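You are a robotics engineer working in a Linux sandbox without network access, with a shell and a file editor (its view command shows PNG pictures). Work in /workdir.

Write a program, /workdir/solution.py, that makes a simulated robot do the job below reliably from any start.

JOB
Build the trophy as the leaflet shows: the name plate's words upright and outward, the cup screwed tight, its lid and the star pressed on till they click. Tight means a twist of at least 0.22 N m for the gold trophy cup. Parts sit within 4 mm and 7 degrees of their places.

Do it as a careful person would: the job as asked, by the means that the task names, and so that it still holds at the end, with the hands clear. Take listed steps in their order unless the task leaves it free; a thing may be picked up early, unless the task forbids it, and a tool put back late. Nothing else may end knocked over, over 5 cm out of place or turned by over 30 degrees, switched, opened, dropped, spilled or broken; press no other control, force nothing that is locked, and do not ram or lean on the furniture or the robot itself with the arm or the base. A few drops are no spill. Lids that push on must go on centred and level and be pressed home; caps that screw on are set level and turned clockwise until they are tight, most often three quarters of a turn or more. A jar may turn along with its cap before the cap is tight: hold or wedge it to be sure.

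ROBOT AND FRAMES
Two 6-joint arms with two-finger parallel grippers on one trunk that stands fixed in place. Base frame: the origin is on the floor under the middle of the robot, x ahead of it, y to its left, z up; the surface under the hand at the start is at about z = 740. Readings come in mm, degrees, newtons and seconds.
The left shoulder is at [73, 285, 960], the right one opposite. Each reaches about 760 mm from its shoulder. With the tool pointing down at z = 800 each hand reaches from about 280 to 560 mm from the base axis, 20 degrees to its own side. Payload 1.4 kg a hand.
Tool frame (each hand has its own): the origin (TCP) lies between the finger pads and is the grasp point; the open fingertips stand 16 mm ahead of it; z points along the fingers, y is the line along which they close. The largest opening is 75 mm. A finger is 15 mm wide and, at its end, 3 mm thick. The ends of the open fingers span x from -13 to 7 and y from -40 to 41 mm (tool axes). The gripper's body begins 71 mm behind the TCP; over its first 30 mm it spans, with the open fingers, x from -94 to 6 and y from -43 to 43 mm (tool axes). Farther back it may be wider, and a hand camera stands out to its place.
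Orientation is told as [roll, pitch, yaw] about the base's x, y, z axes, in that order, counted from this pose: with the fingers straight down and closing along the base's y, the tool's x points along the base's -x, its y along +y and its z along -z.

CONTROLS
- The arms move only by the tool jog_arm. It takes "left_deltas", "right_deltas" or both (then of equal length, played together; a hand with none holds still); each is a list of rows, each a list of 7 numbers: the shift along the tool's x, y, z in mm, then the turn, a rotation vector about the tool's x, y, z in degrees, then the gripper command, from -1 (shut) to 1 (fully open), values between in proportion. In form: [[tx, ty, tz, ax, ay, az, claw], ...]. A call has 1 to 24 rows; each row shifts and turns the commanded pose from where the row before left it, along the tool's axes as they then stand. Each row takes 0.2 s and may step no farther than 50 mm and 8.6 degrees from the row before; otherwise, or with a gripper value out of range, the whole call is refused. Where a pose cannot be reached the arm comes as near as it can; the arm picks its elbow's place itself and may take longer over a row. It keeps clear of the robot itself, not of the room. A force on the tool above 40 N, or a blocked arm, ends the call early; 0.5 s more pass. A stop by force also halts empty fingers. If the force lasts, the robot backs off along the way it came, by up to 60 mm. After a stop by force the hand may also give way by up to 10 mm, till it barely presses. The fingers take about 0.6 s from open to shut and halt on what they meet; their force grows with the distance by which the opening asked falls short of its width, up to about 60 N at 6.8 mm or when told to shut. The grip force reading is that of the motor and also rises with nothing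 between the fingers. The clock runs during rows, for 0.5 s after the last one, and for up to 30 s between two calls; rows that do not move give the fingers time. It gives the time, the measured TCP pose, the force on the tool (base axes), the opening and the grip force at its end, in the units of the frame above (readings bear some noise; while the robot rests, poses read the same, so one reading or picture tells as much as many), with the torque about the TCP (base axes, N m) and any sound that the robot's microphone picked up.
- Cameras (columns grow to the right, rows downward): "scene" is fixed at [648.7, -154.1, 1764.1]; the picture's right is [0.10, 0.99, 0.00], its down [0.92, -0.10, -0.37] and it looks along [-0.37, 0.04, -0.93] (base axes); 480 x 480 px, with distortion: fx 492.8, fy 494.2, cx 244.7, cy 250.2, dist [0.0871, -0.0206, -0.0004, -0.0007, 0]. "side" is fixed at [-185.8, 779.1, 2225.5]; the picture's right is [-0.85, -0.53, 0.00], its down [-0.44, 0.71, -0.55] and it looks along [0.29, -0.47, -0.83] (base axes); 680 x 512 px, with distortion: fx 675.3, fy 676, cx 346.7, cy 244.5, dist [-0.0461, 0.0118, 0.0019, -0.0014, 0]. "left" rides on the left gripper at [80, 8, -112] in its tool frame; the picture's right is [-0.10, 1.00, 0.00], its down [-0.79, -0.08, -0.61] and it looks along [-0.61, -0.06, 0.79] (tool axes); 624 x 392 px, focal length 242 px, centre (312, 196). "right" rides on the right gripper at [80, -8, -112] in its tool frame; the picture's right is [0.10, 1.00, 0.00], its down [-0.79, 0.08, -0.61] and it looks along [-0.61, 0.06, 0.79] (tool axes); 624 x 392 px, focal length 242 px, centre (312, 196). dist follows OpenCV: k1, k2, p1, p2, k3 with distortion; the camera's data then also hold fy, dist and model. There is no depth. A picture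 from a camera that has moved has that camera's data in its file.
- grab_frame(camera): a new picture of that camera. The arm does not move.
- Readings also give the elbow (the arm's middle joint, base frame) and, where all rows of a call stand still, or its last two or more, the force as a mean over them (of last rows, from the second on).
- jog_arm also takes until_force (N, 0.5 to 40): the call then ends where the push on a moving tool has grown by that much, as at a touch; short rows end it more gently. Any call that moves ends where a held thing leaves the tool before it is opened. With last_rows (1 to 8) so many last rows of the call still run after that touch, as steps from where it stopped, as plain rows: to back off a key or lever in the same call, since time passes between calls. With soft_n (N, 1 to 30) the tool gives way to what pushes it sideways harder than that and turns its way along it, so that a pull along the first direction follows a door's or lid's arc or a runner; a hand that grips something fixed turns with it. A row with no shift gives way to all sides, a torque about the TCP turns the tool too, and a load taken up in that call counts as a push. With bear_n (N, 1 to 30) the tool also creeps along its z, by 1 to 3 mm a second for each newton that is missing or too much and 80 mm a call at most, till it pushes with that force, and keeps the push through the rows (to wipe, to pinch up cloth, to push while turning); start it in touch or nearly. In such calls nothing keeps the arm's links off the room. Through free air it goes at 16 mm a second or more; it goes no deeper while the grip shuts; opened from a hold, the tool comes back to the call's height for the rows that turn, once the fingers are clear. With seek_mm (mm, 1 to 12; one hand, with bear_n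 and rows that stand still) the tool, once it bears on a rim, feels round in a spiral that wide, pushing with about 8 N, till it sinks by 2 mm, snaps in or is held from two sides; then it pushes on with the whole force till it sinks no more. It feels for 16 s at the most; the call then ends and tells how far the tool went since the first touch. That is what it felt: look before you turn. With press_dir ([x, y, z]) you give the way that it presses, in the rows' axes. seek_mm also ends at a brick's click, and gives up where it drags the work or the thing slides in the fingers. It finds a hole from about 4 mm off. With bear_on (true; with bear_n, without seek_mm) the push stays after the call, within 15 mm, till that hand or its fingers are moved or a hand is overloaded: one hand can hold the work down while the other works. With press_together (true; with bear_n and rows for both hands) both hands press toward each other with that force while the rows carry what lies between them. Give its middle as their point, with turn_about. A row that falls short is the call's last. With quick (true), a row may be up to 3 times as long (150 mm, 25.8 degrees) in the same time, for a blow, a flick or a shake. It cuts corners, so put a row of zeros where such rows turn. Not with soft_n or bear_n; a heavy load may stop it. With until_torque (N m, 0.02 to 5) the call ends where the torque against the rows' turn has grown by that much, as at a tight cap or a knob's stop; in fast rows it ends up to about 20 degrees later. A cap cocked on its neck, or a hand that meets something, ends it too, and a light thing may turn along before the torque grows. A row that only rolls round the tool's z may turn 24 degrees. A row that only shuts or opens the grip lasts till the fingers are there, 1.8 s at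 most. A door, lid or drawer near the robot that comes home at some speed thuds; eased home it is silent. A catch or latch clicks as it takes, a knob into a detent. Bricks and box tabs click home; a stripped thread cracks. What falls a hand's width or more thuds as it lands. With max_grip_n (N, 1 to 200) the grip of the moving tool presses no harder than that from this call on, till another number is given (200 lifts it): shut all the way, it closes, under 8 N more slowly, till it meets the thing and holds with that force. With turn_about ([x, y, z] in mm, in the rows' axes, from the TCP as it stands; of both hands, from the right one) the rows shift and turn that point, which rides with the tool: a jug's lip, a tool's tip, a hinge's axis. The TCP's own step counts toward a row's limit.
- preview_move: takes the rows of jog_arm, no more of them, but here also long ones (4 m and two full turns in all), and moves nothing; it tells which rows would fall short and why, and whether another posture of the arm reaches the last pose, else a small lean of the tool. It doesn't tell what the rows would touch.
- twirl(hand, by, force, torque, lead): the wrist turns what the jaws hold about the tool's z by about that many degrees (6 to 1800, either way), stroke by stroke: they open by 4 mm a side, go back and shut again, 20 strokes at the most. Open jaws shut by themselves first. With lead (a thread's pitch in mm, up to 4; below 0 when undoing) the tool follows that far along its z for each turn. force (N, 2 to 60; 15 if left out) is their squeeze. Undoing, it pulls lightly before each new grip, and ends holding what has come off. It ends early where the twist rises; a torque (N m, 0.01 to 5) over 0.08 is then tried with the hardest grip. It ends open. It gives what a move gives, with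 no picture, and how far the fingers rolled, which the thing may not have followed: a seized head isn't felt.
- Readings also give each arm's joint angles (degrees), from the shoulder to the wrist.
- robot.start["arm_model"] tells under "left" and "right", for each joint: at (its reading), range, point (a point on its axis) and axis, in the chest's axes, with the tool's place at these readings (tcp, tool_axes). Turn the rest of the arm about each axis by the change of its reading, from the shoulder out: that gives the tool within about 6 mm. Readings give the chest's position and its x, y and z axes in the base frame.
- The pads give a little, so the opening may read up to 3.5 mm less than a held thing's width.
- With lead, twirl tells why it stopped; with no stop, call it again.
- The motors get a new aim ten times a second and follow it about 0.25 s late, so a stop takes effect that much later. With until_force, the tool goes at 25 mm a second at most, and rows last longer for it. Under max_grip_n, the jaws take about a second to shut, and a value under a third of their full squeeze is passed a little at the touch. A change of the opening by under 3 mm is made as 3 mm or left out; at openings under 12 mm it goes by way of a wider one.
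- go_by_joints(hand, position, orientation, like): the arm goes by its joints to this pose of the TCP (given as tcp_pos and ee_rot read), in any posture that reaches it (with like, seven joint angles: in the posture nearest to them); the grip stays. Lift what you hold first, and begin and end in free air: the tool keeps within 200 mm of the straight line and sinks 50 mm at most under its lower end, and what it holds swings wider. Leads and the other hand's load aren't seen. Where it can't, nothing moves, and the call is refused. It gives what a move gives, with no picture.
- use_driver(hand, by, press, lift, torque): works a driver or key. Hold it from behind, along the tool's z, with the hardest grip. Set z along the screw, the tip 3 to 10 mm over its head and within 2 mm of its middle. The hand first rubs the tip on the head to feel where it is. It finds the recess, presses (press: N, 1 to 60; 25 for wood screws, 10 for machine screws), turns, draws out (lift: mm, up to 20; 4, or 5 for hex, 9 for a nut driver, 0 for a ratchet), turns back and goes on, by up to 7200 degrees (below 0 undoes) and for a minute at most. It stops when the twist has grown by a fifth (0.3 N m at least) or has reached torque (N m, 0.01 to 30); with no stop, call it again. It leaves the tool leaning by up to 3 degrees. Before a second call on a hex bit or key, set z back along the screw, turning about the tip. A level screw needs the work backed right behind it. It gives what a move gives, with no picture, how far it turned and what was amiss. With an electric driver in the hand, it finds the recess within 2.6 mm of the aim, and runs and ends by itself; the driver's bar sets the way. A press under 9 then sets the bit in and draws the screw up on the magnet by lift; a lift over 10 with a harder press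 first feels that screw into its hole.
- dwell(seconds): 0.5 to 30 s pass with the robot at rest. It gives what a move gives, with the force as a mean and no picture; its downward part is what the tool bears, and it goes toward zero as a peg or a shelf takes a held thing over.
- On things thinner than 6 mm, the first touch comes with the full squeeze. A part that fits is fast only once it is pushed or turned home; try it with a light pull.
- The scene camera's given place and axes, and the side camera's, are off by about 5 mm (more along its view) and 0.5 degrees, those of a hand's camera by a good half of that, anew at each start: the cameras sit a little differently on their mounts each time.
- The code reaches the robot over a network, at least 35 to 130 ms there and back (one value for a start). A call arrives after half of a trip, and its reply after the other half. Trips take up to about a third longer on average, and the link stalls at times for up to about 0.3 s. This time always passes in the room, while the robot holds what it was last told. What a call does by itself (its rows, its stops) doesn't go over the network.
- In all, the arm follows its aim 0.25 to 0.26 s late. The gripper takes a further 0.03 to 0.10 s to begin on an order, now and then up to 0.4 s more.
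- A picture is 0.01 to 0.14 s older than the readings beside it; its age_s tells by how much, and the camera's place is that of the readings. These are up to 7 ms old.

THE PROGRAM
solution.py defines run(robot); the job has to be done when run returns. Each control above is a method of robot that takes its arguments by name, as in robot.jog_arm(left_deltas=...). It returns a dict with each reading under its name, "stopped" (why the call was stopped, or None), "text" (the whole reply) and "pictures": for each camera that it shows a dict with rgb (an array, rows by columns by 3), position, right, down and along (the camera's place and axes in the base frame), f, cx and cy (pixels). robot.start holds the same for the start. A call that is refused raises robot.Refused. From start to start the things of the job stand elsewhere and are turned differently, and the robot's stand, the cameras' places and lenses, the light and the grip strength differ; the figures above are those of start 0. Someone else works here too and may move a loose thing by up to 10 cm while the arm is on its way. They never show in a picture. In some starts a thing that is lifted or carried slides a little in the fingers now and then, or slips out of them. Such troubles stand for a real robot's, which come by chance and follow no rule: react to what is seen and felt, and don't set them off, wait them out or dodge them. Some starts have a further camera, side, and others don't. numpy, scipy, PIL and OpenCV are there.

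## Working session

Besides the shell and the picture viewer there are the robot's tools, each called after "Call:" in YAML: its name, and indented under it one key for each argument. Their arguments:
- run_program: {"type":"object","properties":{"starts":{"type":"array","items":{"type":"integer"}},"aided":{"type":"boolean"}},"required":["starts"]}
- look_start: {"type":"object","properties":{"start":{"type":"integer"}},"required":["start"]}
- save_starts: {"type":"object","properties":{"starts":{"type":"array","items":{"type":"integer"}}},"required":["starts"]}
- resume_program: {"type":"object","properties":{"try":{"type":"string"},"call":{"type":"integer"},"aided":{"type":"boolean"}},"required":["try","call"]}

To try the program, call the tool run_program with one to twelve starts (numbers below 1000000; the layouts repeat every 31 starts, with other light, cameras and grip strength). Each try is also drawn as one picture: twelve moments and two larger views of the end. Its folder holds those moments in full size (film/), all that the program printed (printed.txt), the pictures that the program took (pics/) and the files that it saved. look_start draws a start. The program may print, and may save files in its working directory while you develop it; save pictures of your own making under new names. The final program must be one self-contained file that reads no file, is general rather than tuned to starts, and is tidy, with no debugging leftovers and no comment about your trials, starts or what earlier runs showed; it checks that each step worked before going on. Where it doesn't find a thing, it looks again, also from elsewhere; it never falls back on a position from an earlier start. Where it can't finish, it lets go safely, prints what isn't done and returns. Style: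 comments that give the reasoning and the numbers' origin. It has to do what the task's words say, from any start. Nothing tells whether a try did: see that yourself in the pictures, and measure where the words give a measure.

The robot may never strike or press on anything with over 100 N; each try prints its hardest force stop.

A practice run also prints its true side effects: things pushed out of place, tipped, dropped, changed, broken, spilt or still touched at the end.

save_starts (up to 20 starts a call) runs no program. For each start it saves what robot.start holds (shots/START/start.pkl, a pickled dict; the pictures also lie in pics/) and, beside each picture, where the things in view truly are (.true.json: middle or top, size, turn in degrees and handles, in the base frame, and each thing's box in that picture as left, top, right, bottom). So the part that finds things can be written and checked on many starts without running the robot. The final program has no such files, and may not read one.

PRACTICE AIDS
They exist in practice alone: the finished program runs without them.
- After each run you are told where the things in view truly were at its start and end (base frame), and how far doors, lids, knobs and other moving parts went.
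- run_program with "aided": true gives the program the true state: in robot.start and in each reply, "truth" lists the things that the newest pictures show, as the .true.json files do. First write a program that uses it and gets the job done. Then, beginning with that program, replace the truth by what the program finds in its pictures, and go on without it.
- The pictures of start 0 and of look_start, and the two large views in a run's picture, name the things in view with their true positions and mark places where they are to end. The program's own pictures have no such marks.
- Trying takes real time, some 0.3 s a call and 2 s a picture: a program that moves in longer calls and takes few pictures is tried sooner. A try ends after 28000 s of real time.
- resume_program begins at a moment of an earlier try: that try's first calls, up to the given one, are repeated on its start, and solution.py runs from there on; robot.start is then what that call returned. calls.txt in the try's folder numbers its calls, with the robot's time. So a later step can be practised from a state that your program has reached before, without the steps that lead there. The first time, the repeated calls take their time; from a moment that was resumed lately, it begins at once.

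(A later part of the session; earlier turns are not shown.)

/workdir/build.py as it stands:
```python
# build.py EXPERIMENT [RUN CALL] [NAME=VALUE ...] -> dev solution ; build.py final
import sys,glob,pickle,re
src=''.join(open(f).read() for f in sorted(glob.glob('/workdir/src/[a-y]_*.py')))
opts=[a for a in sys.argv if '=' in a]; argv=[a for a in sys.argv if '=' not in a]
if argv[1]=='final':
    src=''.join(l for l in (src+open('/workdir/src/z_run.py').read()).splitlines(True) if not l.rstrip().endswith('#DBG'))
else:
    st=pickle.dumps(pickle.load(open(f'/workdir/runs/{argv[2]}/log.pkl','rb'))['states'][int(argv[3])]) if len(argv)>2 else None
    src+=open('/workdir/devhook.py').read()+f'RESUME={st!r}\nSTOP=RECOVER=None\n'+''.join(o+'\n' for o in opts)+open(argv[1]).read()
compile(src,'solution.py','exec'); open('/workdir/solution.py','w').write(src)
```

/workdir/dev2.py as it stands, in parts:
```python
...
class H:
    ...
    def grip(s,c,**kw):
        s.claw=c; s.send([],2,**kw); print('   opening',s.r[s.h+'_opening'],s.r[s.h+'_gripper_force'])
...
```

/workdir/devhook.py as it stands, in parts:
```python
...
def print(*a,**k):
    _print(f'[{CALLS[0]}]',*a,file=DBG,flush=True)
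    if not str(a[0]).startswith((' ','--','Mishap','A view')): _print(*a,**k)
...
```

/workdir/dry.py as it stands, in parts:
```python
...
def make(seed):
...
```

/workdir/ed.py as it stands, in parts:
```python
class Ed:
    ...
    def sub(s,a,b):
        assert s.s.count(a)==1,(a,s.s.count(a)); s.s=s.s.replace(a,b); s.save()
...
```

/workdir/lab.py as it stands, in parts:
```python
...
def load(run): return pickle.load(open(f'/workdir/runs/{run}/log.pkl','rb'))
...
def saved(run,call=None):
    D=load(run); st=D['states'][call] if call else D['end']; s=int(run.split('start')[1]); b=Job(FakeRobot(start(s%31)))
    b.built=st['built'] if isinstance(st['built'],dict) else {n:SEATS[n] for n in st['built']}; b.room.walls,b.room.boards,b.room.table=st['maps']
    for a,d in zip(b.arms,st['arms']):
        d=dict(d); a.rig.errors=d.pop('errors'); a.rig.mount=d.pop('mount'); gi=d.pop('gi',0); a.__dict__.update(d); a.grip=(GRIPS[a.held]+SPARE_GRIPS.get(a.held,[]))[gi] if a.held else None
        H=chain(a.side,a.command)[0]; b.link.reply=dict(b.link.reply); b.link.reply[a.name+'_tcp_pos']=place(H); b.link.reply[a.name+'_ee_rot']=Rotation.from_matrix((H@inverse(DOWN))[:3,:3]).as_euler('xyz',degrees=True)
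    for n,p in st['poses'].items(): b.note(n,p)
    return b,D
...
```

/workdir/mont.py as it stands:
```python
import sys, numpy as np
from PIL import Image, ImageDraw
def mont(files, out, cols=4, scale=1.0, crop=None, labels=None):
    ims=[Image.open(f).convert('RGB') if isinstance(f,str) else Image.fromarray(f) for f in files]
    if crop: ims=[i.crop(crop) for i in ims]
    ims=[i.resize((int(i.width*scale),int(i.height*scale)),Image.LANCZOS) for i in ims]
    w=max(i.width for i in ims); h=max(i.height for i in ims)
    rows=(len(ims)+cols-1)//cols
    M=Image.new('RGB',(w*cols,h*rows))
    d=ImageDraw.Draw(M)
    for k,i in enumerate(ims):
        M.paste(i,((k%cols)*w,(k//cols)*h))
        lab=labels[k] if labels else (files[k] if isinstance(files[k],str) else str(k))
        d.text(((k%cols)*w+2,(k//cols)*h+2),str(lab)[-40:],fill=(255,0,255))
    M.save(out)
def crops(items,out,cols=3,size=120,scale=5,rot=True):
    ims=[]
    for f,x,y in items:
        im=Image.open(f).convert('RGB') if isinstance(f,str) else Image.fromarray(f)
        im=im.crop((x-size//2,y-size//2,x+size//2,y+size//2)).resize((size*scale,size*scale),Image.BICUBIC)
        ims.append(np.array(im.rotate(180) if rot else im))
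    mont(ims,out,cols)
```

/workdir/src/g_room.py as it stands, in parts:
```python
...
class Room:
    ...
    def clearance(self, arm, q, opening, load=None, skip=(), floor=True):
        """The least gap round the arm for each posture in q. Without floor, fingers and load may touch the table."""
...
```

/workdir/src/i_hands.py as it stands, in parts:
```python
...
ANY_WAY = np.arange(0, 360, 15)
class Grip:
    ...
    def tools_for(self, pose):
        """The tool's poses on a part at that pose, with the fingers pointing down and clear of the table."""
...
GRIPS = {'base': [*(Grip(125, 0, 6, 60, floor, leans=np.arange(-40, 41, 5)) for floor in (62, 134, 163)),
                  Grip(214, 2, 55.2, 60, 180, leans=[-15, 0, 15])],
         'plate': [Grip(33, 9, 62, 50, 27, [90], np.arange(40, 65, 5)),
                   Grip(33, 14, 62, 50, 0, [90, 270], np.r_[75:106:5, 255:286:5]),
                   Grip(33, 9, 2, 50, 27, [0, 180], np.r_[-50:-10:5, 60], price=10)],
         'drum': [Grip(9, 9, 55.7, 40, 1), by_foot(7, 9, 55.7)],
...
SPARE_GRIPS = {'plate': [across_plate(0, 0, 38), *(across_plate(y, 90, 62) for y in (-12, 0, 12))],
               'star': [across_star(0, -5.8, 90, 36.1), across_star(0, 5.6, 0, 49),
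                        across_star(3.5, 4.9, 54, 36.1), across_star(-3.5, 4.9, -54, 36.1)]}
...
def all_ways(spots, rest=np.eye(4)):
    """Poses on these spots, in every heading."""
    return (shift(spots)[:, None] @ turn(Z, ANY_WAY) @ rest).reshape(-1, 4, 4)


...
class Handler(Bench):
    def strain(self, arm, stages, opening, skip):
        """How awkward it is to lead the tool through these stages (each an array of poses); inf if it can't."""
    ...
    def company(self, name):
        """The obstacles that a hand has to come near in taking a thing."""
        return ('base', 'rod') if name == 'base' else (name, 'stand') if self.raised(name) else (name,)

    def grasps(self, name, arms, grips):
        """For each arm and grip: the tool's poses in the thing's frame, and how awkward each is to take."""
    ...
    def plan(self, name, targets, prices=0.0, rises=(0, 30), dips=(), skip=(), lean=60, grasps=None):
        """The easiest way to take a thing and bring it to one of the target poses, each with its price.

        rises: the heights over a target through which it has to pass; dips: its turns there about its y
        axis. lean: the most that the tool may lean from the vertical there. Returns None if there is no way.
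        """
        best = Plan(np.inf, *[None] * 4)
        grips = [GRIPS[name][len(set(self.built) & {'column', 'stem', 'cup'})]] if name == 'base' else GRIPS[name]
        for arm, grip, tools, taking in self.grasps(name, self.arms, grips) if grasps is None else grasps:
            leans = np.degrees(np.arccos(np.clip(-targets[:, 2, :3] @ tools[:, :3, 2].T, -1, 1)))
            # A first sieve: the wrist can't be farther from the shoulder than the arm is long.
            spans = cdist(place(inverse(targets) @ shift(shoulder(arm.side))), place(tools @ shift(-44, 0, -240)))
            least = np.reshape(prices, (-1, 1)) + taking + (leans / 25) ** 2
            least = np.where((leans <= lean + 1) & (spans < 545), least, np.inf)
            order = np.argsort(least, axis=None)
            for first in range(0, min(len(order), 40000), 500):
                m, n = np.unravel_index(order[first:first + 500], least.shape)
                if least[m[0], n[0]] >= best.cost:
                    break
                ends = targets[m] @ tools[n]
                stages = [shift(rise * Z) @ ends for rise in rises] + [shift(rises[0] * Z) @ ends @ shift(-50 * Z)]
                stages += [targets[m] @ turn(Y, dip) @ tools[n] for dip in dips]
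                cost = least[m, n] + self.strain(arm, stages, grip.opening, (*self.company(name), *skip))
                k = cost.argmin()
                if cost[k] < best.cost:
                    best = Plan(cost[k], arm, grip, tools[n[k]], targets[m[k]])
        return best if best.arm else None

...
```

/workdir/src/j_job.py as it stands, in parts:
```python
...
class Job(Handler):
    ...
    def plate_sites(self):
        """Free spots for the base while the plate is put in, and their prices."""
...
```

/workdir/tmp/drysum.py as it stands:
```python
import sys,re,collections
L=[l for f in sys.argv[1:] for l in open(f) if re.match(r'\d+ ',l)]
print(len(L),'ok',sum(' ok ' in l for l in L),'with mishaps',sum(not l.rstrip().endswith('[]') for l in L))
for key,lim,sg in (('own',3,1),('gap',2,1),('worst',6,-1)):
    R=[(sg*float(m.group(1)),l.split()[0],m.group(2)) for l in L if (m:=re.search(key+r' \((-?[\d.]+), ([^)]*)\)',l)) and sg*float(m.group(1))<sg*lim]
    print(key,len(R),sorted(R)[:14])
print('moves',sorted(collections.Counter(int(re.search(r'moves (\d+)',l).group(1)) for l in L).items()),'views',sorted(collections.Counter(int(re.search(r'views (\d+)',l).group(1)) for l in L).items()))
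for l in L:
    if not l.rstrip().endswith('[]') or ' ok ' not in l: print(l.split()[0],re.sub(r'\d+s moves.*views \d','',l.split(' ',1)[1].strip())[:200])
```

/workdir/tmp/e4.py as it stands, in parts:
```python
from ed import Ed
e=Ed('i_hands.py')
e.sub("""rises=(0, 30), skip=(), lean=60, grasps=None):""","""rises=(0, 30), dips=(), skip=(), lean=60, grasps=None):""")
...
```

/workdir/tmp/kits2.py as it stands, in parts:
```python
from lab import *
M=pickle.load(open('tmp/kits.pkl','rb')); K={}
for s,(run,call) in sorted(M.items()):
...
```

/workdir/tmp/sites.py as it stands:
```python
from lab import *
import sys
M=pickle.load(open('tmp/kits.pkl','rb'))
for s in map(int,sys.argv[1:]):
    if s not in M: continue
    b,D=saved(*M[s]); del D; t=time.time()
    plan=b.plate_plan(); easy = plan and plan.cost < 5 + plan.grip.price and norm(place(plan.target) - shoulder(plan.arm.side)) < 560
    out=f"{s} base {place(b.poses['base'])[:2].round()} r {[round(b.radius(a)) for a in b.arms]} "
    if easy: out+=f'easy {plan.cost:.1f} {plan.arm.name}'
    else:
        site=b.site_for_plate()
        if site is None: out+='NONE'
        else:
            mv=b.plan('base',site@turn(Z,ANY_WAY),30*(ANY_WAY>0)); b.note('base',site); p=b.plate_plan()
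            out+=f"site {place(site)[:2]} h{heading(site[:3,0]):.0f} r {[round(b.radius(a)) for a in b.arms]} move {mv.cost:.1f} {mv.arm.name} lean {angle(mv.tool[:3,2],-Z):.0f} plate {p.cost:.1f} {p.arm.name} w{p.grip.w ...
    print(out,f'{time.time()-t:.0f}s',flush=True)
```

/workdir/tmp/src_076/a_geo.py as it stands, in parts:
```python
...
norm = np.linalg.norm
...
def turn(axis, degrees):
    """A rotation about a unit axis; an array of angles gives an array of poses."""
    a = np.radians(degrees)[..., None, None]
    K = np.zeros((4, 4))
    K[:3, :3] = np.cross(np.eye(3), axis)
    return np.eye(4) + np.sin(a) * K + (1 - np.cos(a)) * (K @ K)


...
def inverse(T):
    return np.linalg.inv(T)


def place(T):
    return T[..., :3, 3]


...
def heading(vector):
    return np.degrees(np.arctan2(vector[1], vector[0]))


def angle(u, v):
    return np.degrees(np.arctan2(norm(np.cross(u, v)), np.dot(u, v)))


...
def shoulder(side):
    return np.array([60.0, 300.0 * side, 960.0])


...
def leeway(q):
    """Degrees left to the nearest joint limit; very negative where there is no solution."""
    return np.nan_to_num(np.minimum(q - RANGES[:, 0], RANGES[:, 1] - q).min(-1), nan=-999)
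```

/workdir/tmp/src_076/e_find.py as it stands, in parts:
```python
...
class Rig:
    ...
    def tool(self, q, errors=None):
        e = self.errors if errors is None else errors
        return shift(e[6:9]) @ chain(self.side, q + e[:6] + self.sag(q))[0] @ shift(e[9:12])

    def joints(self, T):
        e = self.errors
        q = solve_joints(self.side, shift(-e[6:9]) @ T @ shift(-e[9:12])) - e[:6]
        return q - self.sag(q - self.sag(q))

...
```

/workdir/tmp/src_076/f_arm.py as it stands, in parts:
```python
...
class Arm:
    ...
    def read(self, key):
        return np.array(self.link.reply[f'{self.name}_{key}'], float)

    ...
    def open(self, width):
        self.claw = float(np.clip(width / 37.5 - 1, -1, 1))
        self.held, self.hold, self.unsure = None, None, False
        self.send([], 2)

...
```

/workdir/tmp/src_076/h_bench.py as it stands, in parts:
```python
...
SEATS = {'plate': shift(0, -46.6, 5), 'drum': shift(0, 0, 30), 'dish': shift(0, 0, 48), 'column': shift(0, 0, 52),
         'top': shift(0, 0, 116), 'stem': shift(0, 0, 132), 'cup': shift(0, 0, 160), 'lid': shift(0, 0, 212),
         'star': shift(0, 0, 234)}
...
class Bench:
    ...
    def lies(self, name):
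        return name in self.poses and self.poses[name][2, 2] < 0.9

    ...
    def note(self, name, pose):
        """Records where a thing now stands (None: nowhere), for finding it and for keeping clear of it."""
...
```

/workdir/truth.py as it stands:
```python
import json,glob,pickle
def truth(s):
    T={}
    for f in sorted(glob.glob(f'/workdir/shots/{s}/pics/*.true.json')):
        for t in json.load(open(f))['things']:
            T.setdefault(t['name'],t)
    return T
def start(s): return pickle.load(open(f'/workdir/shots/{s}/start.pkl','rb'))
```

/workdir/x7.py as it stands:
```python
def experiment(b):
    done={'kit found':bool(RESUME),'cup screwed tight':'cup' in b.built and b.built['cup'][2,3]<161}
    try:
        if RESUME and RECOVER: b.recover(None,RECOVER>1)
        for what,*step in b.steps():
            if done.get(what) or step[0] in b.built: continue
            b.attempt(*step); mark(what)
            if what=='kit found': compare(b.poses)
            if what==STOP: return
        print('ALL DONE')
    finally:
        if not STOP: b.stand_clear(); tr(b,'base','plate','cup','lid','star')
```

```bash
cd /workdir && export OMP_NUM_THREADS=1 OPENBLAS_NUM_THREADS=1; python build.py x7.py >/dev/null; cat lab.py; cat > tmp/s22.py <<'EOF'
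from lab import *
M=pickle.load(open('tmp/kits.pkl','rb'))
b,D=saved(*M[22])
print({k:(place(v).round(), round(heading(v[:3,0]))) for k,v in b.poses.items()})
here,(spots,prices)=b.poses['base'],b.plate_sites()
for dips in ((),(-7,7),(-4,4)):
  prices=b.plate_sites()[1]
  print('dips',dips)
  for patience in range(8):
    b.note('base',None)
    wish=b.plan('plate',all_ways(spots,SEATS['plate']),np.repeat(prices,len(ANY_WAY)),rises=(0,45),dips=dips)
    if wish is None: print('none'); break
    site=wish.target@inverse(SEATS['plate'])
    b.note('base',site)
    fitting=b.plan('plate', b.poses['base'][None] @ SEATS['plate'], skip=('base',),rises=(0,45),dips=dips)
    b.note('base',here)
    moving=b.plan('base',site@turn(Z,ANY_WAY))
    print(place(site)[:2],round(heading(site[:3,0])),round(wish.cost,1),wish.arm.name,wish.grip.width,round(angle(wish.tool[:3,2],-Z)),'fit',fitting and (round(fitting.cost,1),round(angle(fitting.tool[:3,2],-Z))),'mov',moving and round(moving.cost,1))
    prices[norm(spots - place(site), axis=1) < 70] += 5
  b.note('base',here)
EOF
python tmp/s22.py
```

```text
import pickle,sys,glob,time,os
for f in sorted(glob.glob('/workdir/src/[a-y]_*.py')): exec(compile(open(f).read(),f,'exec'))
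from mont import mont,crops
from truth import truth,start
np.set_printoptions(precision=2,suppress=True,linewidth=170)
PAL=np.array([[0,90,0],[200,200,200],[255,200,0],[255,0,0],[0,0,255],[0,0,0]],np.uint8)
def tcp(r,h): return shift(r[h+'_tcp_pos'])@twist(Rotation.from_euler('xyz',r[h+'_ee_rot'],degrees=True).as_rotvec(degrees=True))@DOWN
def overlay(view,items,scale=3,crop=None,gamma=.8):
    im=cv2.resize((255*(view.rgb/255)**gamma).astype(np.uint8),None,fx=scale,fy=scale,interpolation=cv2.INTER_CUBIC)
    for model,T in items:
        E=view.contour(model,T,view.cover)
        if not len(E): continue
        for u,w in zip((view.pixels(carry(T,E[:,:3]))+.5)*scale-.5,E[:,6]):
            x,y=int(round(u[0])),int(round(u[1])); im[max(y-(scale>3),0):y+1,max(x-(scale>3),0):x+1]=(255,0,255) if w>.6 else (0,255,255)
    if crop is not None:
        x,y,r=crop; x=np.clip(x,0,view.size[0]); y=np.clip(y,0,view.size[1]); im=np.pad(im,((r*scale,)*2,(r*scale,)*2,(0,0)))[int(y)*scale:(int(y)+2*r)*scale,int(x)*scale:(int(x)+2*r)*scale]
    return np.ascontiguousarray(im)
def load(run): return pickle.load(open(f'/workdir/runs/{run}/log.pkl','rb'))
SIDE={'left':1,'right':-1}
TN={'trophy base':'base','parts stand':'rack','white marble drum':'drum','gold column dish':'dish','blue column':'column','silver column top':'top','gold cup stem':'stem','gold trophy cup':'cup','gold cup lid':'lid','red star':'star','silver name plate':'plate'}
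def logview(e,rig=None,hue=None):
    h=e['hand']; v=View(e['g']['pictures'][h],hue); v.reading=solve_joints(SIDE[h],tcp(e['r'],h)); v.opening=e['r'][h+'_opening']; v.pose=tcp(e['r'],h)@MOUNTS[SIDE[h]]
    if rig is not None:
        v.pose=rig.camera(v.reading); v.cover=(fingers(v.opening,1)+PALM).moved(v.pose@inverse(rig.mount)); v.paint(v.cover,v.labels,colour=UNSEEN)
    return v
def compare(poses,T):
    A=[];B=[];N=[]
    for n,t in T.items():
        if TN.get(n) in poses:
            k=TN[n]; m=MODELS['stand' if k=='rack' else k].middle; A.append(carry(poses[k],m)[:2]); B.append(t['centre'][:2]); N.append((k,t))
    A=np.array(A);B=np.array(B); a,b=A-A.mean(0),B-B.mean(0); th=np.degrees(np.arctan2((a[:,0]*b[:,1]-a[:,1]*b[:,0]).sum(),(a*b).sum())); e=a@turn(Z,th)[:2,:2].T-b
    print('  frame',A.mean(0)-B.mean(0),round(th,2),'missing',set(KIT)-set(poses),' '.join(f"{k}:{norm(x):.1f}"+(f"/{wrap(heading(poses[k][:3,0])+th-t['yaw']):.0f}" if k in SYMMETRY else '') for (k,t),x in zip(N,e)))
def offline(D,pick):
    L=[e for e in D['log'] if e['hand'] in SIDE]; sv={}; sc=View(D['start']['pictures']['scene']); marks=sc.on_level(small_blobs(sc),TABLE+12)
    for h in SIDE:
        es=pick([e for e in L if e['hand']==h]); rig=Rig(SIDE[h]); vs=[logview(e) for e in es]; hue=np.median([v.table_hue for v in vs],0); rig.hue=hue
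        rig.measure_mount(vs[:5]); sv[rig]=[logview(e,rig,hue) for e in es]; align_roughly(rig,sv[rig],marks); print(h,len(es),len(marks),place(rig.mount),rig.errors)
    t=time.time(); poses=identify([v.posed(rig.camera(v.reading)) for rig in sv for v in sv[rig]],KIT); print('identify',time.time()-t)
    T={t['name']:t for t in D['start']['truth']}
    for e in D['log']: T.update({t['name']:t for t in e['g']['truth']})
    compare(poses,T); t=time.time(); pics=calibrate(sv,poses); print('calibrate',time.time()-t,sum(len(p[2]) for p in pics)); compare(poses,T)
    for rig in sv: print(rig.errors)
    return sv,poses,pics
def getcal(s):
    cal,poses=pickle.load(open(f'/workdir/tmp/cal{s}.pkl','rb')); rigs={}
    for s,e,m,hue in cal: r=Rig(s); r.errors[:len(e)]=e; r.mount,r.hue=m,hue; rigs[s]=r
    return rigs,poses
class FakeRobot:
    class Refused(Exception): pass
    def __init__(s,start): s.start=start
def fake(s):
    """Job with true poses for layout s, both arms parked, table = generous"""
    b=Job(FakeRobot(start(s))); T={TN[k]:v for k,v in truth(s).items() if k in TN}
    for k,t in T.items():
        if k=='plate': continue
        P=shift(*t['centre'][:2],TABLE)@turn(Z,t['yaw'])
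        b.enter({k:P@STAR_LYING if k=='star' else P})
    for a in b.arms:
        H=facing(a.side, polar(a.side, 22*a.side, 270, 1070), 25); a.link.reply=dict(a.link.reply); b.link.reply[a.name+'_tcp_pos']=place(H); b.link.reply[a.name+'_ee_rot']=Rotation.from_matrix((H@inverse(DOWN))[:3,:3]).as_euler('xyz',degrees=True)
    st=start(s); vs=[View(st['pictures']['scene'])]*2
    b.room.chart(vs)
    return b,T
def saved(run,call=None):
    D=load(run); st=D['states'][call] if call else D['end']; s=int(run.split('start')[1]); b=Job(FakeRobot(start(s%31)))
    b.built=st['built'] if isinstance(st['built'],dict) else {n:SEATS[n] for n in st['built']}; b.room.walls,b.room.boards,b.room.table=st['maps']
    for a,d in zip(b.arms,st['arms']):
        d=dict(d); a.rig.errors=d.pop('errors'); a.rig.mount=d.pop('mount'); gi=d.pop('gi',0); a.__dict__.update(d); a.grip=(GRIPS[a.held]+SPARE_GRIPS.get(a.held,[]))[gi] if a.held else None
        H=chain(a.side,a.command)[0]; b.link.reply=dict(b.link.reply); b.link.reply[a.name+'_tcp_pos']=place(H); b.link.reply[a.name+'_ee_rot']=Rotation.from_matrix((H@inverse(DOWN))[:3,:3]).as_euler('xyz',degrees=True)
    for n,p in st['poses'].items(): b.note(n,p)
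    return b,D
def chartim(b,k=3):
    r=b.room; im=np.zeros((110,180,3),np.uint8); im[...,1]=np.clip(r.table*.5+80*(r.table>0),0,255); im[...,0]=200*(r.walls<0); im[...,2]=255*(r.boards<0)
    im=cv2.resize(im,None,fx=k,fy=k,interpolation=cv2.INTER_NEAREST)
    for n,ps in r.posts.items():
        for x,y,rad,top in ps: cv2.circle(im,(int((y+905)/10*k),int((x+5)/10*k)),int(rad/10*k),(255,255,255),1)
    for s in (1,-1): cv2.circle(im,(int((300*s+905)/10*k),6*k),30*k,(128,128,128),1)
    return im[:90*k,10*k:170*k].copy()
def lview(b,e):
    """View of a log entry, posed by the run's final calibration"""
    arm=next(a for a in b.arms if a.name==e['cam']); v=View(e['g']['pictures'][e['cam']],arm.table_hue); v.reading=e['q']; v.pose=arm.rig.camera(e['q'])
    v.cover=(fingers(e['r'][arm.name+'_opening'],1)+PALM).moved(v.pose@inverse(arm.rig.mount)); v.paint(v.cover,v.labels,colour=UNSEEN); v.tool=v.pose@inverse(arm.rig.mount); v.arm=arm
    return v
def hands(D): return [e for e in D['log'] if e['cam']!='scene']
{'base': (array([456.,  78., 740.]), 112), 'plate': (array([ 678., -109.,  744.]), -172), 'stand': (array([ 653., -113.,  740.]), -172), 'drum': (array([411., -71., 740.]), 0), 'dish': (array([275., -70., 740.]), 0), 'column': (array([ 509., -245.,  740.]), 0), 'top': (array([ 386., -414.,  740.]), 0), 'stem': (array([622., 103., 740.]), 0), 'cup': (array([ 252., -292.,  740.]), 0), 'lid': (array([ 349., -243.,  740.]), 0), 'star': (array([576., -41., 748.]), -125)}
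dips ()
[440.  80.] -135 29.4 right 2 60 fit (np.float64(18.2), 60) mov 0.2
[380.  40.] -150 33.8 right 2 60 fit (np.float64(18.6), 60) mov 0.2
[440.  80.] -135 34.4 right 2 60 fit (np.float64(18.2), 60) mov 0.2
[380.  40.] -150 38.8 right 2 60 fit (np.float64(18.6), 60) mov 0.2
[440.  80.] -135 39.4 right 2 60 fit (np.float64(18.2), 60) mov 0.2
[520.  80.] -135 42.3 right 2 60 fit (np.float64(18.3), 60) mov 0.4
[480. 140.] -135 43.6 right 2 60 fit (np.float64(18.2), 60) mov 0.2
[380.  40.] -150 43.8 right 2 60 fit (np.float64(18.6), 60) mov 0.2
dips (-7, 7)
[560. 180.] -135 62.7 right 2 60 fit None mov 0.4
[560. 180.] -135 67.7 right 2 60 fit None mov 0.4
[560. 180.] -135 72.7 right 2 60 fit None mov 0.4
[560. 180.] -135 77.7 right 2 60 fit None mov 0.4
[560. 180.] -135 82.7 right 2 60 fit None mov 0.4
[560. 180.] -135 87.7 right 2 60 fit None mov 0.4
[560. 180.] -135 92.7 right 2 60 fit None mov 0.4
[560. 180.] -135 97.7 right 2 60 fit None mov 0.4
dips (-4, 4)
[440.  80.] -135 31.6 right 2 60 fit None mov 0.2
[380.  40.] -150 36.6 right 2 60 fit None mov 0.2
[440.  80.] -135 36.6 right 2 60 fit None mov 0.2
[380.  40.] -150 41.6 right 2 60 fit None mov 0.2
[440.  80.] -135 41.6 right 2 60 fit None mov 0.2
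[520.  80.] -135 44.0 right 2 60 fit None mov 0.4
[480. 140.] -135 45.1 right 2 60 fit None mov 0.2
[380.  40.] -150 46.6 right 2 60 fit None mov 0.2
```

```bash
cd /workdir && export OMP_NUM_THREADS=1 OPENBLAS_NUM_THREADS=1; python - <<'EOF'
from ed import Ed
e=Ed('i_hands.py')
e.sub("""                stages += [targets[m] @ turn(Y, dip) @ tools[n] for dip in dips]
                cost = least[m, n] + self.strain(arm, stages, grip.opening, (*self.company(name), *skip))
""","""                near = (*self.company(name), *skip)
                cost = least[m, n] + self.strain(arm, stages, grip.opening, near)
                if dips:
                    stages += [targets[m] @ turn(Y, dip) @ tools[n] for dip in dips]
                    cost = np.minimum(cost + 6, least[m, n] + self.strain(arm, stages, grip.opening, near))
""")
e.sub("""        rises: the heights over a target through which it has to pass; dips: its turns there about its y
        axis. lean: the most that the tool may lean from the vertical there. Returns None if there is no way.
""","""        rises: the heights over a target through which it has to pass. dips: turns about its y axis for
        which there had better be room. lean: the most that the tool may lean from the vertical there.
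        Returns None if there is no way.
""")
EOF
cat ed.py; grep -n "dips" src/i_hands.py; python tmp/sites.py $(seq 0 30) > tmp/sites_3.txt; diff <(cut -d' ' -f1- tmp/sites_1.txt | sed 's/ [0-9]*s$//') <(sed 's/ [0-9]*s$//' tmp/sites_3.txt) | grep '^[<>]' | sort -k2,2n -s | cut -c1-150
```

```text
class Ed:
    def __init__(s,f): s.f='/workdir/src/'+f if '/' not in f else f; s.s=open(s.f).read()
    def save(s): open(s.f,'w').write(s.s)
    def sub(s,a,b):
        assert s.s.count(a)==1,(a,s.s.count(a)); s.s=s.s.replace(a,b); s.save()
    def span(s,a,b,new):
        i=s.s.index(a); j=s.s.index(b,i) if b else len(s.s); s.s=s.s[:i]+new+s.s[j:]; s.save()
147:    def plan(self, name, targets, prices=0.0, rises=(0, 30), dips=(), skip=(), lean=60, grasps=None):
150:        rises: the heights over a target through which it has to pass. dips: turns about its y axis for
171:                if dips:
172:                    stages += [targets[m] @ turn(Y, dip) @ tools[n] for dip in dips]
< 2 base [353. -35.] r [445, 395] easy 14.2 left
> 2 base [353. -35.] r [445, 395] site [280. -60.] h-165 r [422, 326] move 0.3 left lean 5 plate 3.3 left w62
< 19 base [501. -40.] r [557, 512] site [300. 160.] h-150 r [278, 519] move 3.7 left lean 25 plate 4.3 left w62
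> 19 base [501. -40.] r [557, 512] site [320. 160.] h-150 r [295, 528] move 3.9 left lean 25 plate 4.7 left w62
< 22 base [456.  78.] r [454, 547] site [440.  80.] h-135 r [439, 537] move 1.3 left lean 10 plate 18.2 right w2
> 22 base [456.  78.] r [454, 547] site [440.  80.] h-135 r [439, 537] move 1.3 left lean 10 plate 24.2 right w2
< 28 base [318. -40.] r [427, 366] site [280.  80.] h-165 r [311, 439] move 0.3 right lean 5 plate 4.1 left w62
> 28 base [318. -40.] r [427, 366] site [280.  80.] h-165 r [311, 439] move 0.3 right lean 5 plate 4.4 left w62
< 30 base [ 500. -108.] r [600, 480] site [420. -40.] h-150 r [495, 444] move 1.1 right lean 15 plate 16.2 left w2
> 30 base [ 500. -108.] r [600, 480] site [420. -40.] h-150 r [495, 444] move 1.1 right lean 15 plate 22.2 left w2
```

```bash
cd /workdir && export OMP_NUM_THREADS=1 OPENBLAS_NUM_THREADS=1; (python dry.py 0 31 > tmp/dry_a.txt 2>&1; python dry.py 31 70 > tmp/dry_c.txt 2>&1) & (python dry.py 70 140 > tmp/dry_b.txt 2>&1); wait; python tmp/drysum.py tmp/dry_a.txt tmp/dry_b.txt tmp/dry_c.txt | tail -30; cat tmp/dry_a.txt | cut -c1-160 | head -40
```

```text
140 ok 139 with mishaps 1
own 1 [(0.0, '31', "'drum', 'lead<sinks'")]
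gap 5 [(-16.0, '108', "'drum', 'travel<fetch'"), (-16.0, '139', "'name', 'travel<fetch'"), (-16.0, '15', "'name', 'travel<fetch'"), (-16.0, '46', "'name', 'travel<fetch'"), (-16.0, '77', "'drum', 'travel<fetch'")]
worst 0 []
moves [(0, 1), (1, 10), (2, 18), (3, 38), (4, 33), (5, 23), (6, 9), (7, 3), (8, 4), (9, 1)] views [(4, 139), (9, 1)]
88 FAIL at name plate put in  ['there is no way to bring the plate to its holder.']
0 ok 5s moves 1 worst (1.3, 'cup') own (7, 'star', 'travel<hand_over') gap (12, 'column', 'settle<present') views 4 []
1 ok 4s moves 1 worst (1.3, 'star') own (15, 'dish', 'travel<bring') gap (12, 'column', 'settle<present') views 4 []
2 ok 6s moves 1 worst (1.0, 'star') own (11, 'name', 'lead<slot_plate') gap (5, 'star', 'fetch<hand_over') views 4 []
3 ok 7s moves 5 worst (0.8, 'star') own (36, 'name', 'withdraw<let_go') gap (13, 'column', 'settle<present') views 4 []
4 ok 5s moves 2 worst (3.3, 'stem') own (15, 'column', 'fetch<bring') gap (12, 'column', 'settle<present') views 4 []
5 ok 6s moves 4 worst (0.8, 'star') own (32, 'lid', 'travel<visit') gap (8, 'name', 'fetch<insert_plate') views 4 []
6 ok 5s moves 4 worst (0.8, 'star') own (7, 'name', 'withdraw<let_go') gap (12, 'column', 'settle<present') views 4 []
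7 ok 5s moves 3 worst (1.0, 'column') own (4, 'top', 'travel<fetch') gap (12, 'name', 'fetch<insert_plate') views 4 []
8 ok 7s moves 4 worst (0.8, 'star') own (7, 'name', 'withdraw<let_go') gap (12, 'column', 'settle<present') views 4 []
9 ok 8s moves 6 worst (1.1, 'lid') own (47, 'name', 'withdraw<let_go') gap (13, 'column', 'settle<present') views 4 []
10 ok 7s moves 5 worst (2.0, 'star') own (60, 'lid', 'travel<visit') gap (13, 'column', 'settle<present') views 4 []
11 ok 7s moves 4 worst (1.4, 'star') own (6, 'name', 'withdraw<let_go') gap (12, 'column', 'settle<present') views 4 []
12 ok 5s moves 2 worst (1.0, 'drum') own (12, 'drum', 'withdraw<let_go') gap (12, 'column', 'settle<present') views 4 []
13 ok 7s moves 4 worst (0.9, 'star') own (39, 'name', 'withdraw<let_go') gap (13, 'column', 'settle<present') views 4 []
14 ok 6s moves 3 worst (1.0, 'star') own (27, 'dish', 'fetch<bring') gap (13, 'column', 'settle<present') views 4 []
15 ok 8s moves 6 worst (0.8, 'star') own (33, 'top', 'travel<fetch') gap (-16, 'name', 'travel<fetch') views 4 []
16 ok 8s moves 7 worst (1.1, 'star') own (5, 'name', 'withdraw<let_go') gap (5, 'top', 'set_down<set_down') views 4 []
17 ok 6s moves 1 worst (1.0, 'dish') own (37, 'dish', 'withdraw<let_go') gap (13, 'column', 'settle<present') views 4 []
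18 ok 6s moves 3 worst (0.8, 'star') own (7, 'name', 'withdraw<let_go') gap (6, 'name', 'fetch<insert_plate') views 4 []
19 ok 8s moves 4 worst (1.0, 'dish') own (16, 'cup', 'travel<park') gap (12, 'column', 'settle<present') views 4 []
20 ok 6s moves 2 worst (1.2, 'drum') own (29, 'lid', 'travel<visit') gap (12, 'column', 'settle<present') views 4 []
21 ok 7s moves 3 worst (2.1, 'stem') own (9, 'name', 'withdraw<let_go') gap (12, 'column', 'settle<present') views 4 []
22 ok 7s moves 4 worst (1.0, 'star') own (27, 'cup', 'fetch<bring') gap (11, 'name', 'settle<present') views 4 []
23 ok 8s moves 5 worst (0.8, 'star') own (8, 'name', 'withdraw<let_go') gap (13, 'column', 'settle<present') views 4 []
24 ok 6s moves 4 worst (3.3, 'drum') own (38, 'lid', 'travel<visit') gap (12, 'column', 'settle<present') views 4 []
25 ok 12s moves 5 worst (1.0, 'dish') own (31, 'name', 'withdraw<let_go') gap (13, 'column', 'settle<present') views 4 []
26 ok 8s moves 5 worst (1.0, 'stem') own (5, 'name', 'withdraw<let_go') gap (13, 'column', 'settle<present') views 4 []
27 ok 9s moves 5 worst (0.8, 'star') own (58, 'name', 'withdraw<let_go') gap (13, 'column', 'settle<present') views 4 []
28 ok 7s moves 3 worst (1.0, 'column') own (14, 'stem', 'fetch<bring') gap (11, 'star', 'hand_over<bring') views 4 []
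29 ok 8s moves 6 worst (0.8, 'star') own (30, 'lid', 'travel<visit') gap (13, 'column', 'settle<present') views 4 []
30 ok 15s moves 8 worst (0.8, 'star') own (74, 'lid', 'travel<visit') gap (6, 'name', 'settle<present') views 4 []
```

```bash
cd /workdir && export OMP_NUM_THREADS=1 OPENBLAS_NUM_THREADS=1; cat dry.py | head -80; python dry.py 88 89 v 2>&1 | cut -c1-200 | head -40
```

```text
# planning-only run of the job on synthetic layouts: python dry.py FROM TO [v]
from lab import *
import sys,traceback,io,contextlib
K=pickle.load(open('/workdir/tmp/kitstates.pkl','rb')); START=start(0)
TT={}
def tr(*a): pass
def mark(*a): pass
import lab; lab.__dict__.update(tr=tr,mark=mark,TT=TT,traceback=traceback,sys=sys)
Arm.motors=property(lambda s:getattr(s,'_q',np.zeros(6))); Arm.opening=property(lambda s:getattr(s,'_o',75.)); Arm.force=np.zeros(3)
def _follow(a,path,free=True,rest=1):
    b=a.job; P=np.vstack([a.q,path]); a._q=np.array(path[-1])
    c,r=b.room.body(a,P,a.opening); own=(b.room.own_gap(a,P,c)-r)[:,:-8].min()
    # bulky parts only (fingers are meant to touch)
    g=(np.minimum(np.where((r==26)&(not free or 'withdraw'==traceback.extract_stack()[-3].name),b.room.gap(c,('rod',)),b.room.gap(c)),c[...,2]-TABLE)-r)[:,r>0].min()
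    who=traceback.extract_stack()[-3].name+'<'+traceback.extract_stack()[-4].name
    if own<b.own[0]: b.own=(round(float(own)),b.now,who)
    if g<b.gap[0]: b.gap=(round(float(g)),b.now,who)
Arm.follow=_follow; Arm.send=lambda *a,**k:None
def _resync(a): a.push=np.zeros(3)
Arm.resync=_resync
_open=Arm.open
def _o(a,w): _open(a,w); a._o=float(min(w,75))
Arm.open=_o
def _shut(a,n): a.claw=-1; a._o=a.width=a.job.want; return a.width
Arm.shut=_shut
Arm.read=lambda a,k:np.array([0,0,.5*(a.job.turned>1600)])
class Dry(Job):
    own=gap=(99,); now=''; want=54.5
    def observe(s,arm): return None
    def locate(s,arm,name):
        if name=='plate' and s.fell: s.fell=False; s.note('plate',shift(*s.poses['plate'][:2,3],TABLE)@turn(Z,s.rng.uniform(0,360))@resting('plate')); raise Trouble('fell flat')
        return s.poses[name]
    fell=False
    def set_down(s,arm,target):
        s.fell=arm.held=='plate' and target[2,2]>.9; Job.set_down(s,arm,target)
    def close_on(s,arm,name,grip,pose,goal): s.want=grip.width-.8; Job.close_on(s,arm,name,grip,pose,goal); s.want=54.5
    def read_plate(s,arm): return 1 if not s.words else s.words.pop(0)
    words=[]
    def sight_held_out(s,t,g): return g
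    def seated(s,*a): return True
    def read_heading(s,arm): s.park(arm.other); s.views.append(len(list(s.circle_round(arm,place(s.poses['base'])))))
    def find_hole(s,arm,entry): s.present(arm,entry); return entry
    def slot_plate(s,arm,seat,side):
        corner=np.array([31.,1,0]); pose=lambda o,bk,up,dip=6,lead=2:seat@shift(o,bk,up)@about(corner,turn(Z,lead)@turn(Y,dip)@turn(X,1.5))
        s.lead(arm,pose(-2.5,-4,22),pose(-2.5,2.5,22),pose(5,1.5,14.5),pose(0,1,8,2,-1.5),seat); return True
    def press_home(s,arm,name): s.clicked.add(name)
    def take_stock(s): pass
    def screw_cup(s):
        Job.screw_cup(s); s.note('base',shift(*s.rng.normal(0,6,2),0)@s.poses['base']@turn(Z,-s.rng.uniform(10,90)))
    def face_arm(s):
        def take(arm,base,tool): s.q0=arm; s.t0=None; c=Job.take_cup(s,arm,base,tool); s.t0=arm.pose; return c
        def let(arm,top):
            if getattr(s,'t0',None) is not None: s.note('base',s.poses['base']@turn(Z,rotvec(arm.pose@inverse(s.t0))[2])); s.t0=None
            Job.let_go(s,arm,top)
        s.take_cup,s.let_go=take,let
        try: Job.face_arm(s)
        finally: del s.take_cup,s.let_go
    def plan(s,name,*a,**k): return Job.plan(s,name,*a,**k)
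def make(seed):
    rng=np.random.default_rng(seed); st=K[seed%31]; b=Dry(FakeRobot(START)); b.rng=rng; b.views=[]
    b.room.walls,b.room.boards,b.room.table=st['maps']
    for a,d in zip(b.arms,st['arms']):
        a.job=b; a.rig.errors=d['errors']; a.rig.mount=d['mount']; a._q=a.rig.joints(facing(a.side, polar(a.side, 22*a.side, 270, 1070), 25))
    if seed<31:
        for n,p in st['poses'].items(): b.note(n,p)
        return b
    P=np.array([carry(T,MODELS[n].middle) for n,T in st['poses'].items() if n!='plate']); hull=cv2.convexHull(P[:,:2].astype(np.float32))
    def free(p,r): return b.room.lookup(b.room.table,p).min()>r and b.room.gap(p).min()>r
    for k in range(9999):
        T=shift(*rng.normal(0,40,2),0)@st['poses']['stand']@turn(Z,rng.normal(0,15))
        if free(carry(T,[[x,0,0] for x in (-55,0,55)]),30) and T[0,3]<700: break
    b.enter({'rack':T})
    for k in range(9999):
        T=shift(*rng.normal(0,55,2),0)@st['poses']['base']@turn(Z,rng.uniform(0,360))
        if free(place(T),80) and 225<T[0,3]<630: break
    b.note('base',T)
    for n in rng.permutation(list(KIT[2:])):
        for k in range(99999):
            p=np.r_[rng.uniform(210,710),rng.uniform(-500,440),TABLE]
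            if cv2.pointPolygonTest(hull,(float(p[0]),float(p[1])),True)>-25-k/200 and free(p,47): break
Mishap: there is no way to bring the plate to its holder.
 insert_plate
Mishap: there is no way to bring the plate to its holder.
 insert_plate
Mishap: there is no way to bring the plate to its holder.
 insert_plate
Mishap: there is no way to bring the plate to its holder.
 insert_plate
Mishap: there is no way to bring the plate to its holder.
 insert_plate
Mishap: there is no way to bring the plate to its holder.
 insert_plate
Mishap: there is no way to bring the plate to its holder.
 insert_plate
Mishap: there is no way to bring the plate to its holder.
 insert_plate

88 FAIL at name plate put in 0s moves 0 worst 0 own (99,) gap (99,) views 9 ['there is no way to bring the plate to its holder.']
```

```bash
cd /workdir && export OMP_NUM_THREADS=1 OPENBLAS_NUM_THREADS=1; sed -n 80,120p dry.py; cat > tmp/s88.py <<'EOF'
import sys; sys.argv=['dry.py','0','0']
exec(open('dry.py').read())
b=make(88)
print({k:(place(v).round(), round(heading(v[:3,0]))) for k,v in b.poses.items()})
print(b.lies('plate'), [(a.name,g.width,len(t),c.min() if len(c) else None) for a,g,t,c in b.grasps('plate',b.arms,GRIPS['plate']+SPARE_GRIPS['plate'])])
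print([round(norm((place(b.poses['plate'])-shoulder(a.side))[:2])) for a in b.arms])
for a in b.arms:
  for g in GRIPS['plate']:
    tools=g.tools_for(b.poses['plate'])
    if len(tools):
        q=a.rig.joints(tools); print(a.name,g.width,leeway(q).round(0), b.room.clearance(a,q,g.opening,skip=('plate','stand','other arm'),floor=False).round(0))
EOF
python tmp/s88.py
```

```text
            if cv2.pointPolygonTest(hull,(float(p[0]),float(p[1])),True)>-25-k/200 and free(p,47): break
        b.note(str(n),shift(p)@turn(Z,rng.uniform(0,360))@resting(str(n)))
    return b
def go(b):
    try:
        for what,*step in b.steps()[1:]:
            b.now=what.split()[0]; b.attempt(*step)
        b.now='end'; b.stand_clear(); return 'ok'
    except Trouble as t: return f'FAIL at {what}'
    except Exception: return 'CRASH '+'>'.join(f.name for f in traceback.extract_tb(sys.exc_info()[2])[2:])+repr(sys.exc_info()[1])
if __name__=='__main__':
    for seed in range(int(sys.argv[1]),int(sys.argv[2])):
        b=make(seed); t=time.time(); out=io.StringIO()
        with contextlib.redirect_stdout(out): res=go(b)
        L=out.getvalue().split('\n')
        if len(sys.argv)>3: print('\n'.join(l for l in L if not l.startswith('    ')))
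        mis=[l[8:70] for l in L if l.startswith('Mishap')]
        br=max([(float(l.split()[3]),l.split()[1]) for l in L if l.startswith('  bring')],default=0)
        print(seed,res,f'{time.time()-t:.0f}s moves',sum(l.startswith('  move') for l in L),'worst',br,'own',b.own,'gap',b.gap,'views',min(b.views,default=9),sorted(set(mis)),flush=True)
{'plate': (array([619., 125., 744.]), -103), 'stand': (array([613., 101., 740.]), -103), 'base': (array([439., -62., 740.]), -48), 'lid': (array([ 601., -297.,  740.]), -168), 'dish': (array([ 447., -204.,  740.]), -175), 'stem': (array([ 532., -194.,  740.]), -21), 'star': (array([478.,  66., 748.]), 55), 'cup': (array([ 598., -133.,  740.]), -72), 'top': (array([ 511., -303.,  740.]), -80), 'column': (array([480., 157., 740.]), 9), 'drum': (array([548., 146., 740.]), -145)}
False [('left', 62, 0, None), ('left', 2, 0, None), ('left', 62, 0, None), ('left', 62, 0, None), ('left', 62, 0, None), ('right', 62, 0, None), ('right', 2, 0, None), ('right', 62, 0, None), ('right', 62, 0, None), ('right', 62, 0, None)]
[585, 702]
left 62 [50. 58. 65. 66. 60.] [ -5. -17. -30. -36. -35.]
left 2 [-999. -999. -999. -999. -999. -999. -999. -999. -999. -999. -999. -999. -999. -999. -999. -999. -999. -999.] [165. 165. 165. 165. 165. 165. 165. 165. 165. 165. 165. 165. 165. 165. 165. 165. 165. 165.]
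right 62 [-999. -999. -999. -999. -999.] [171. 171. 171. 171. 171.]
right 2 [-999. -999. -999. -999. -999. -999. -999. -999. -999. -999. -999. -999. -999. -999. -999. -999. -999. -999.] [171. 171. 171. 171. 171. 171. 171. 171. 171. 171. 171. 171. 171. 171. 171. 171. 171. 171.]
```

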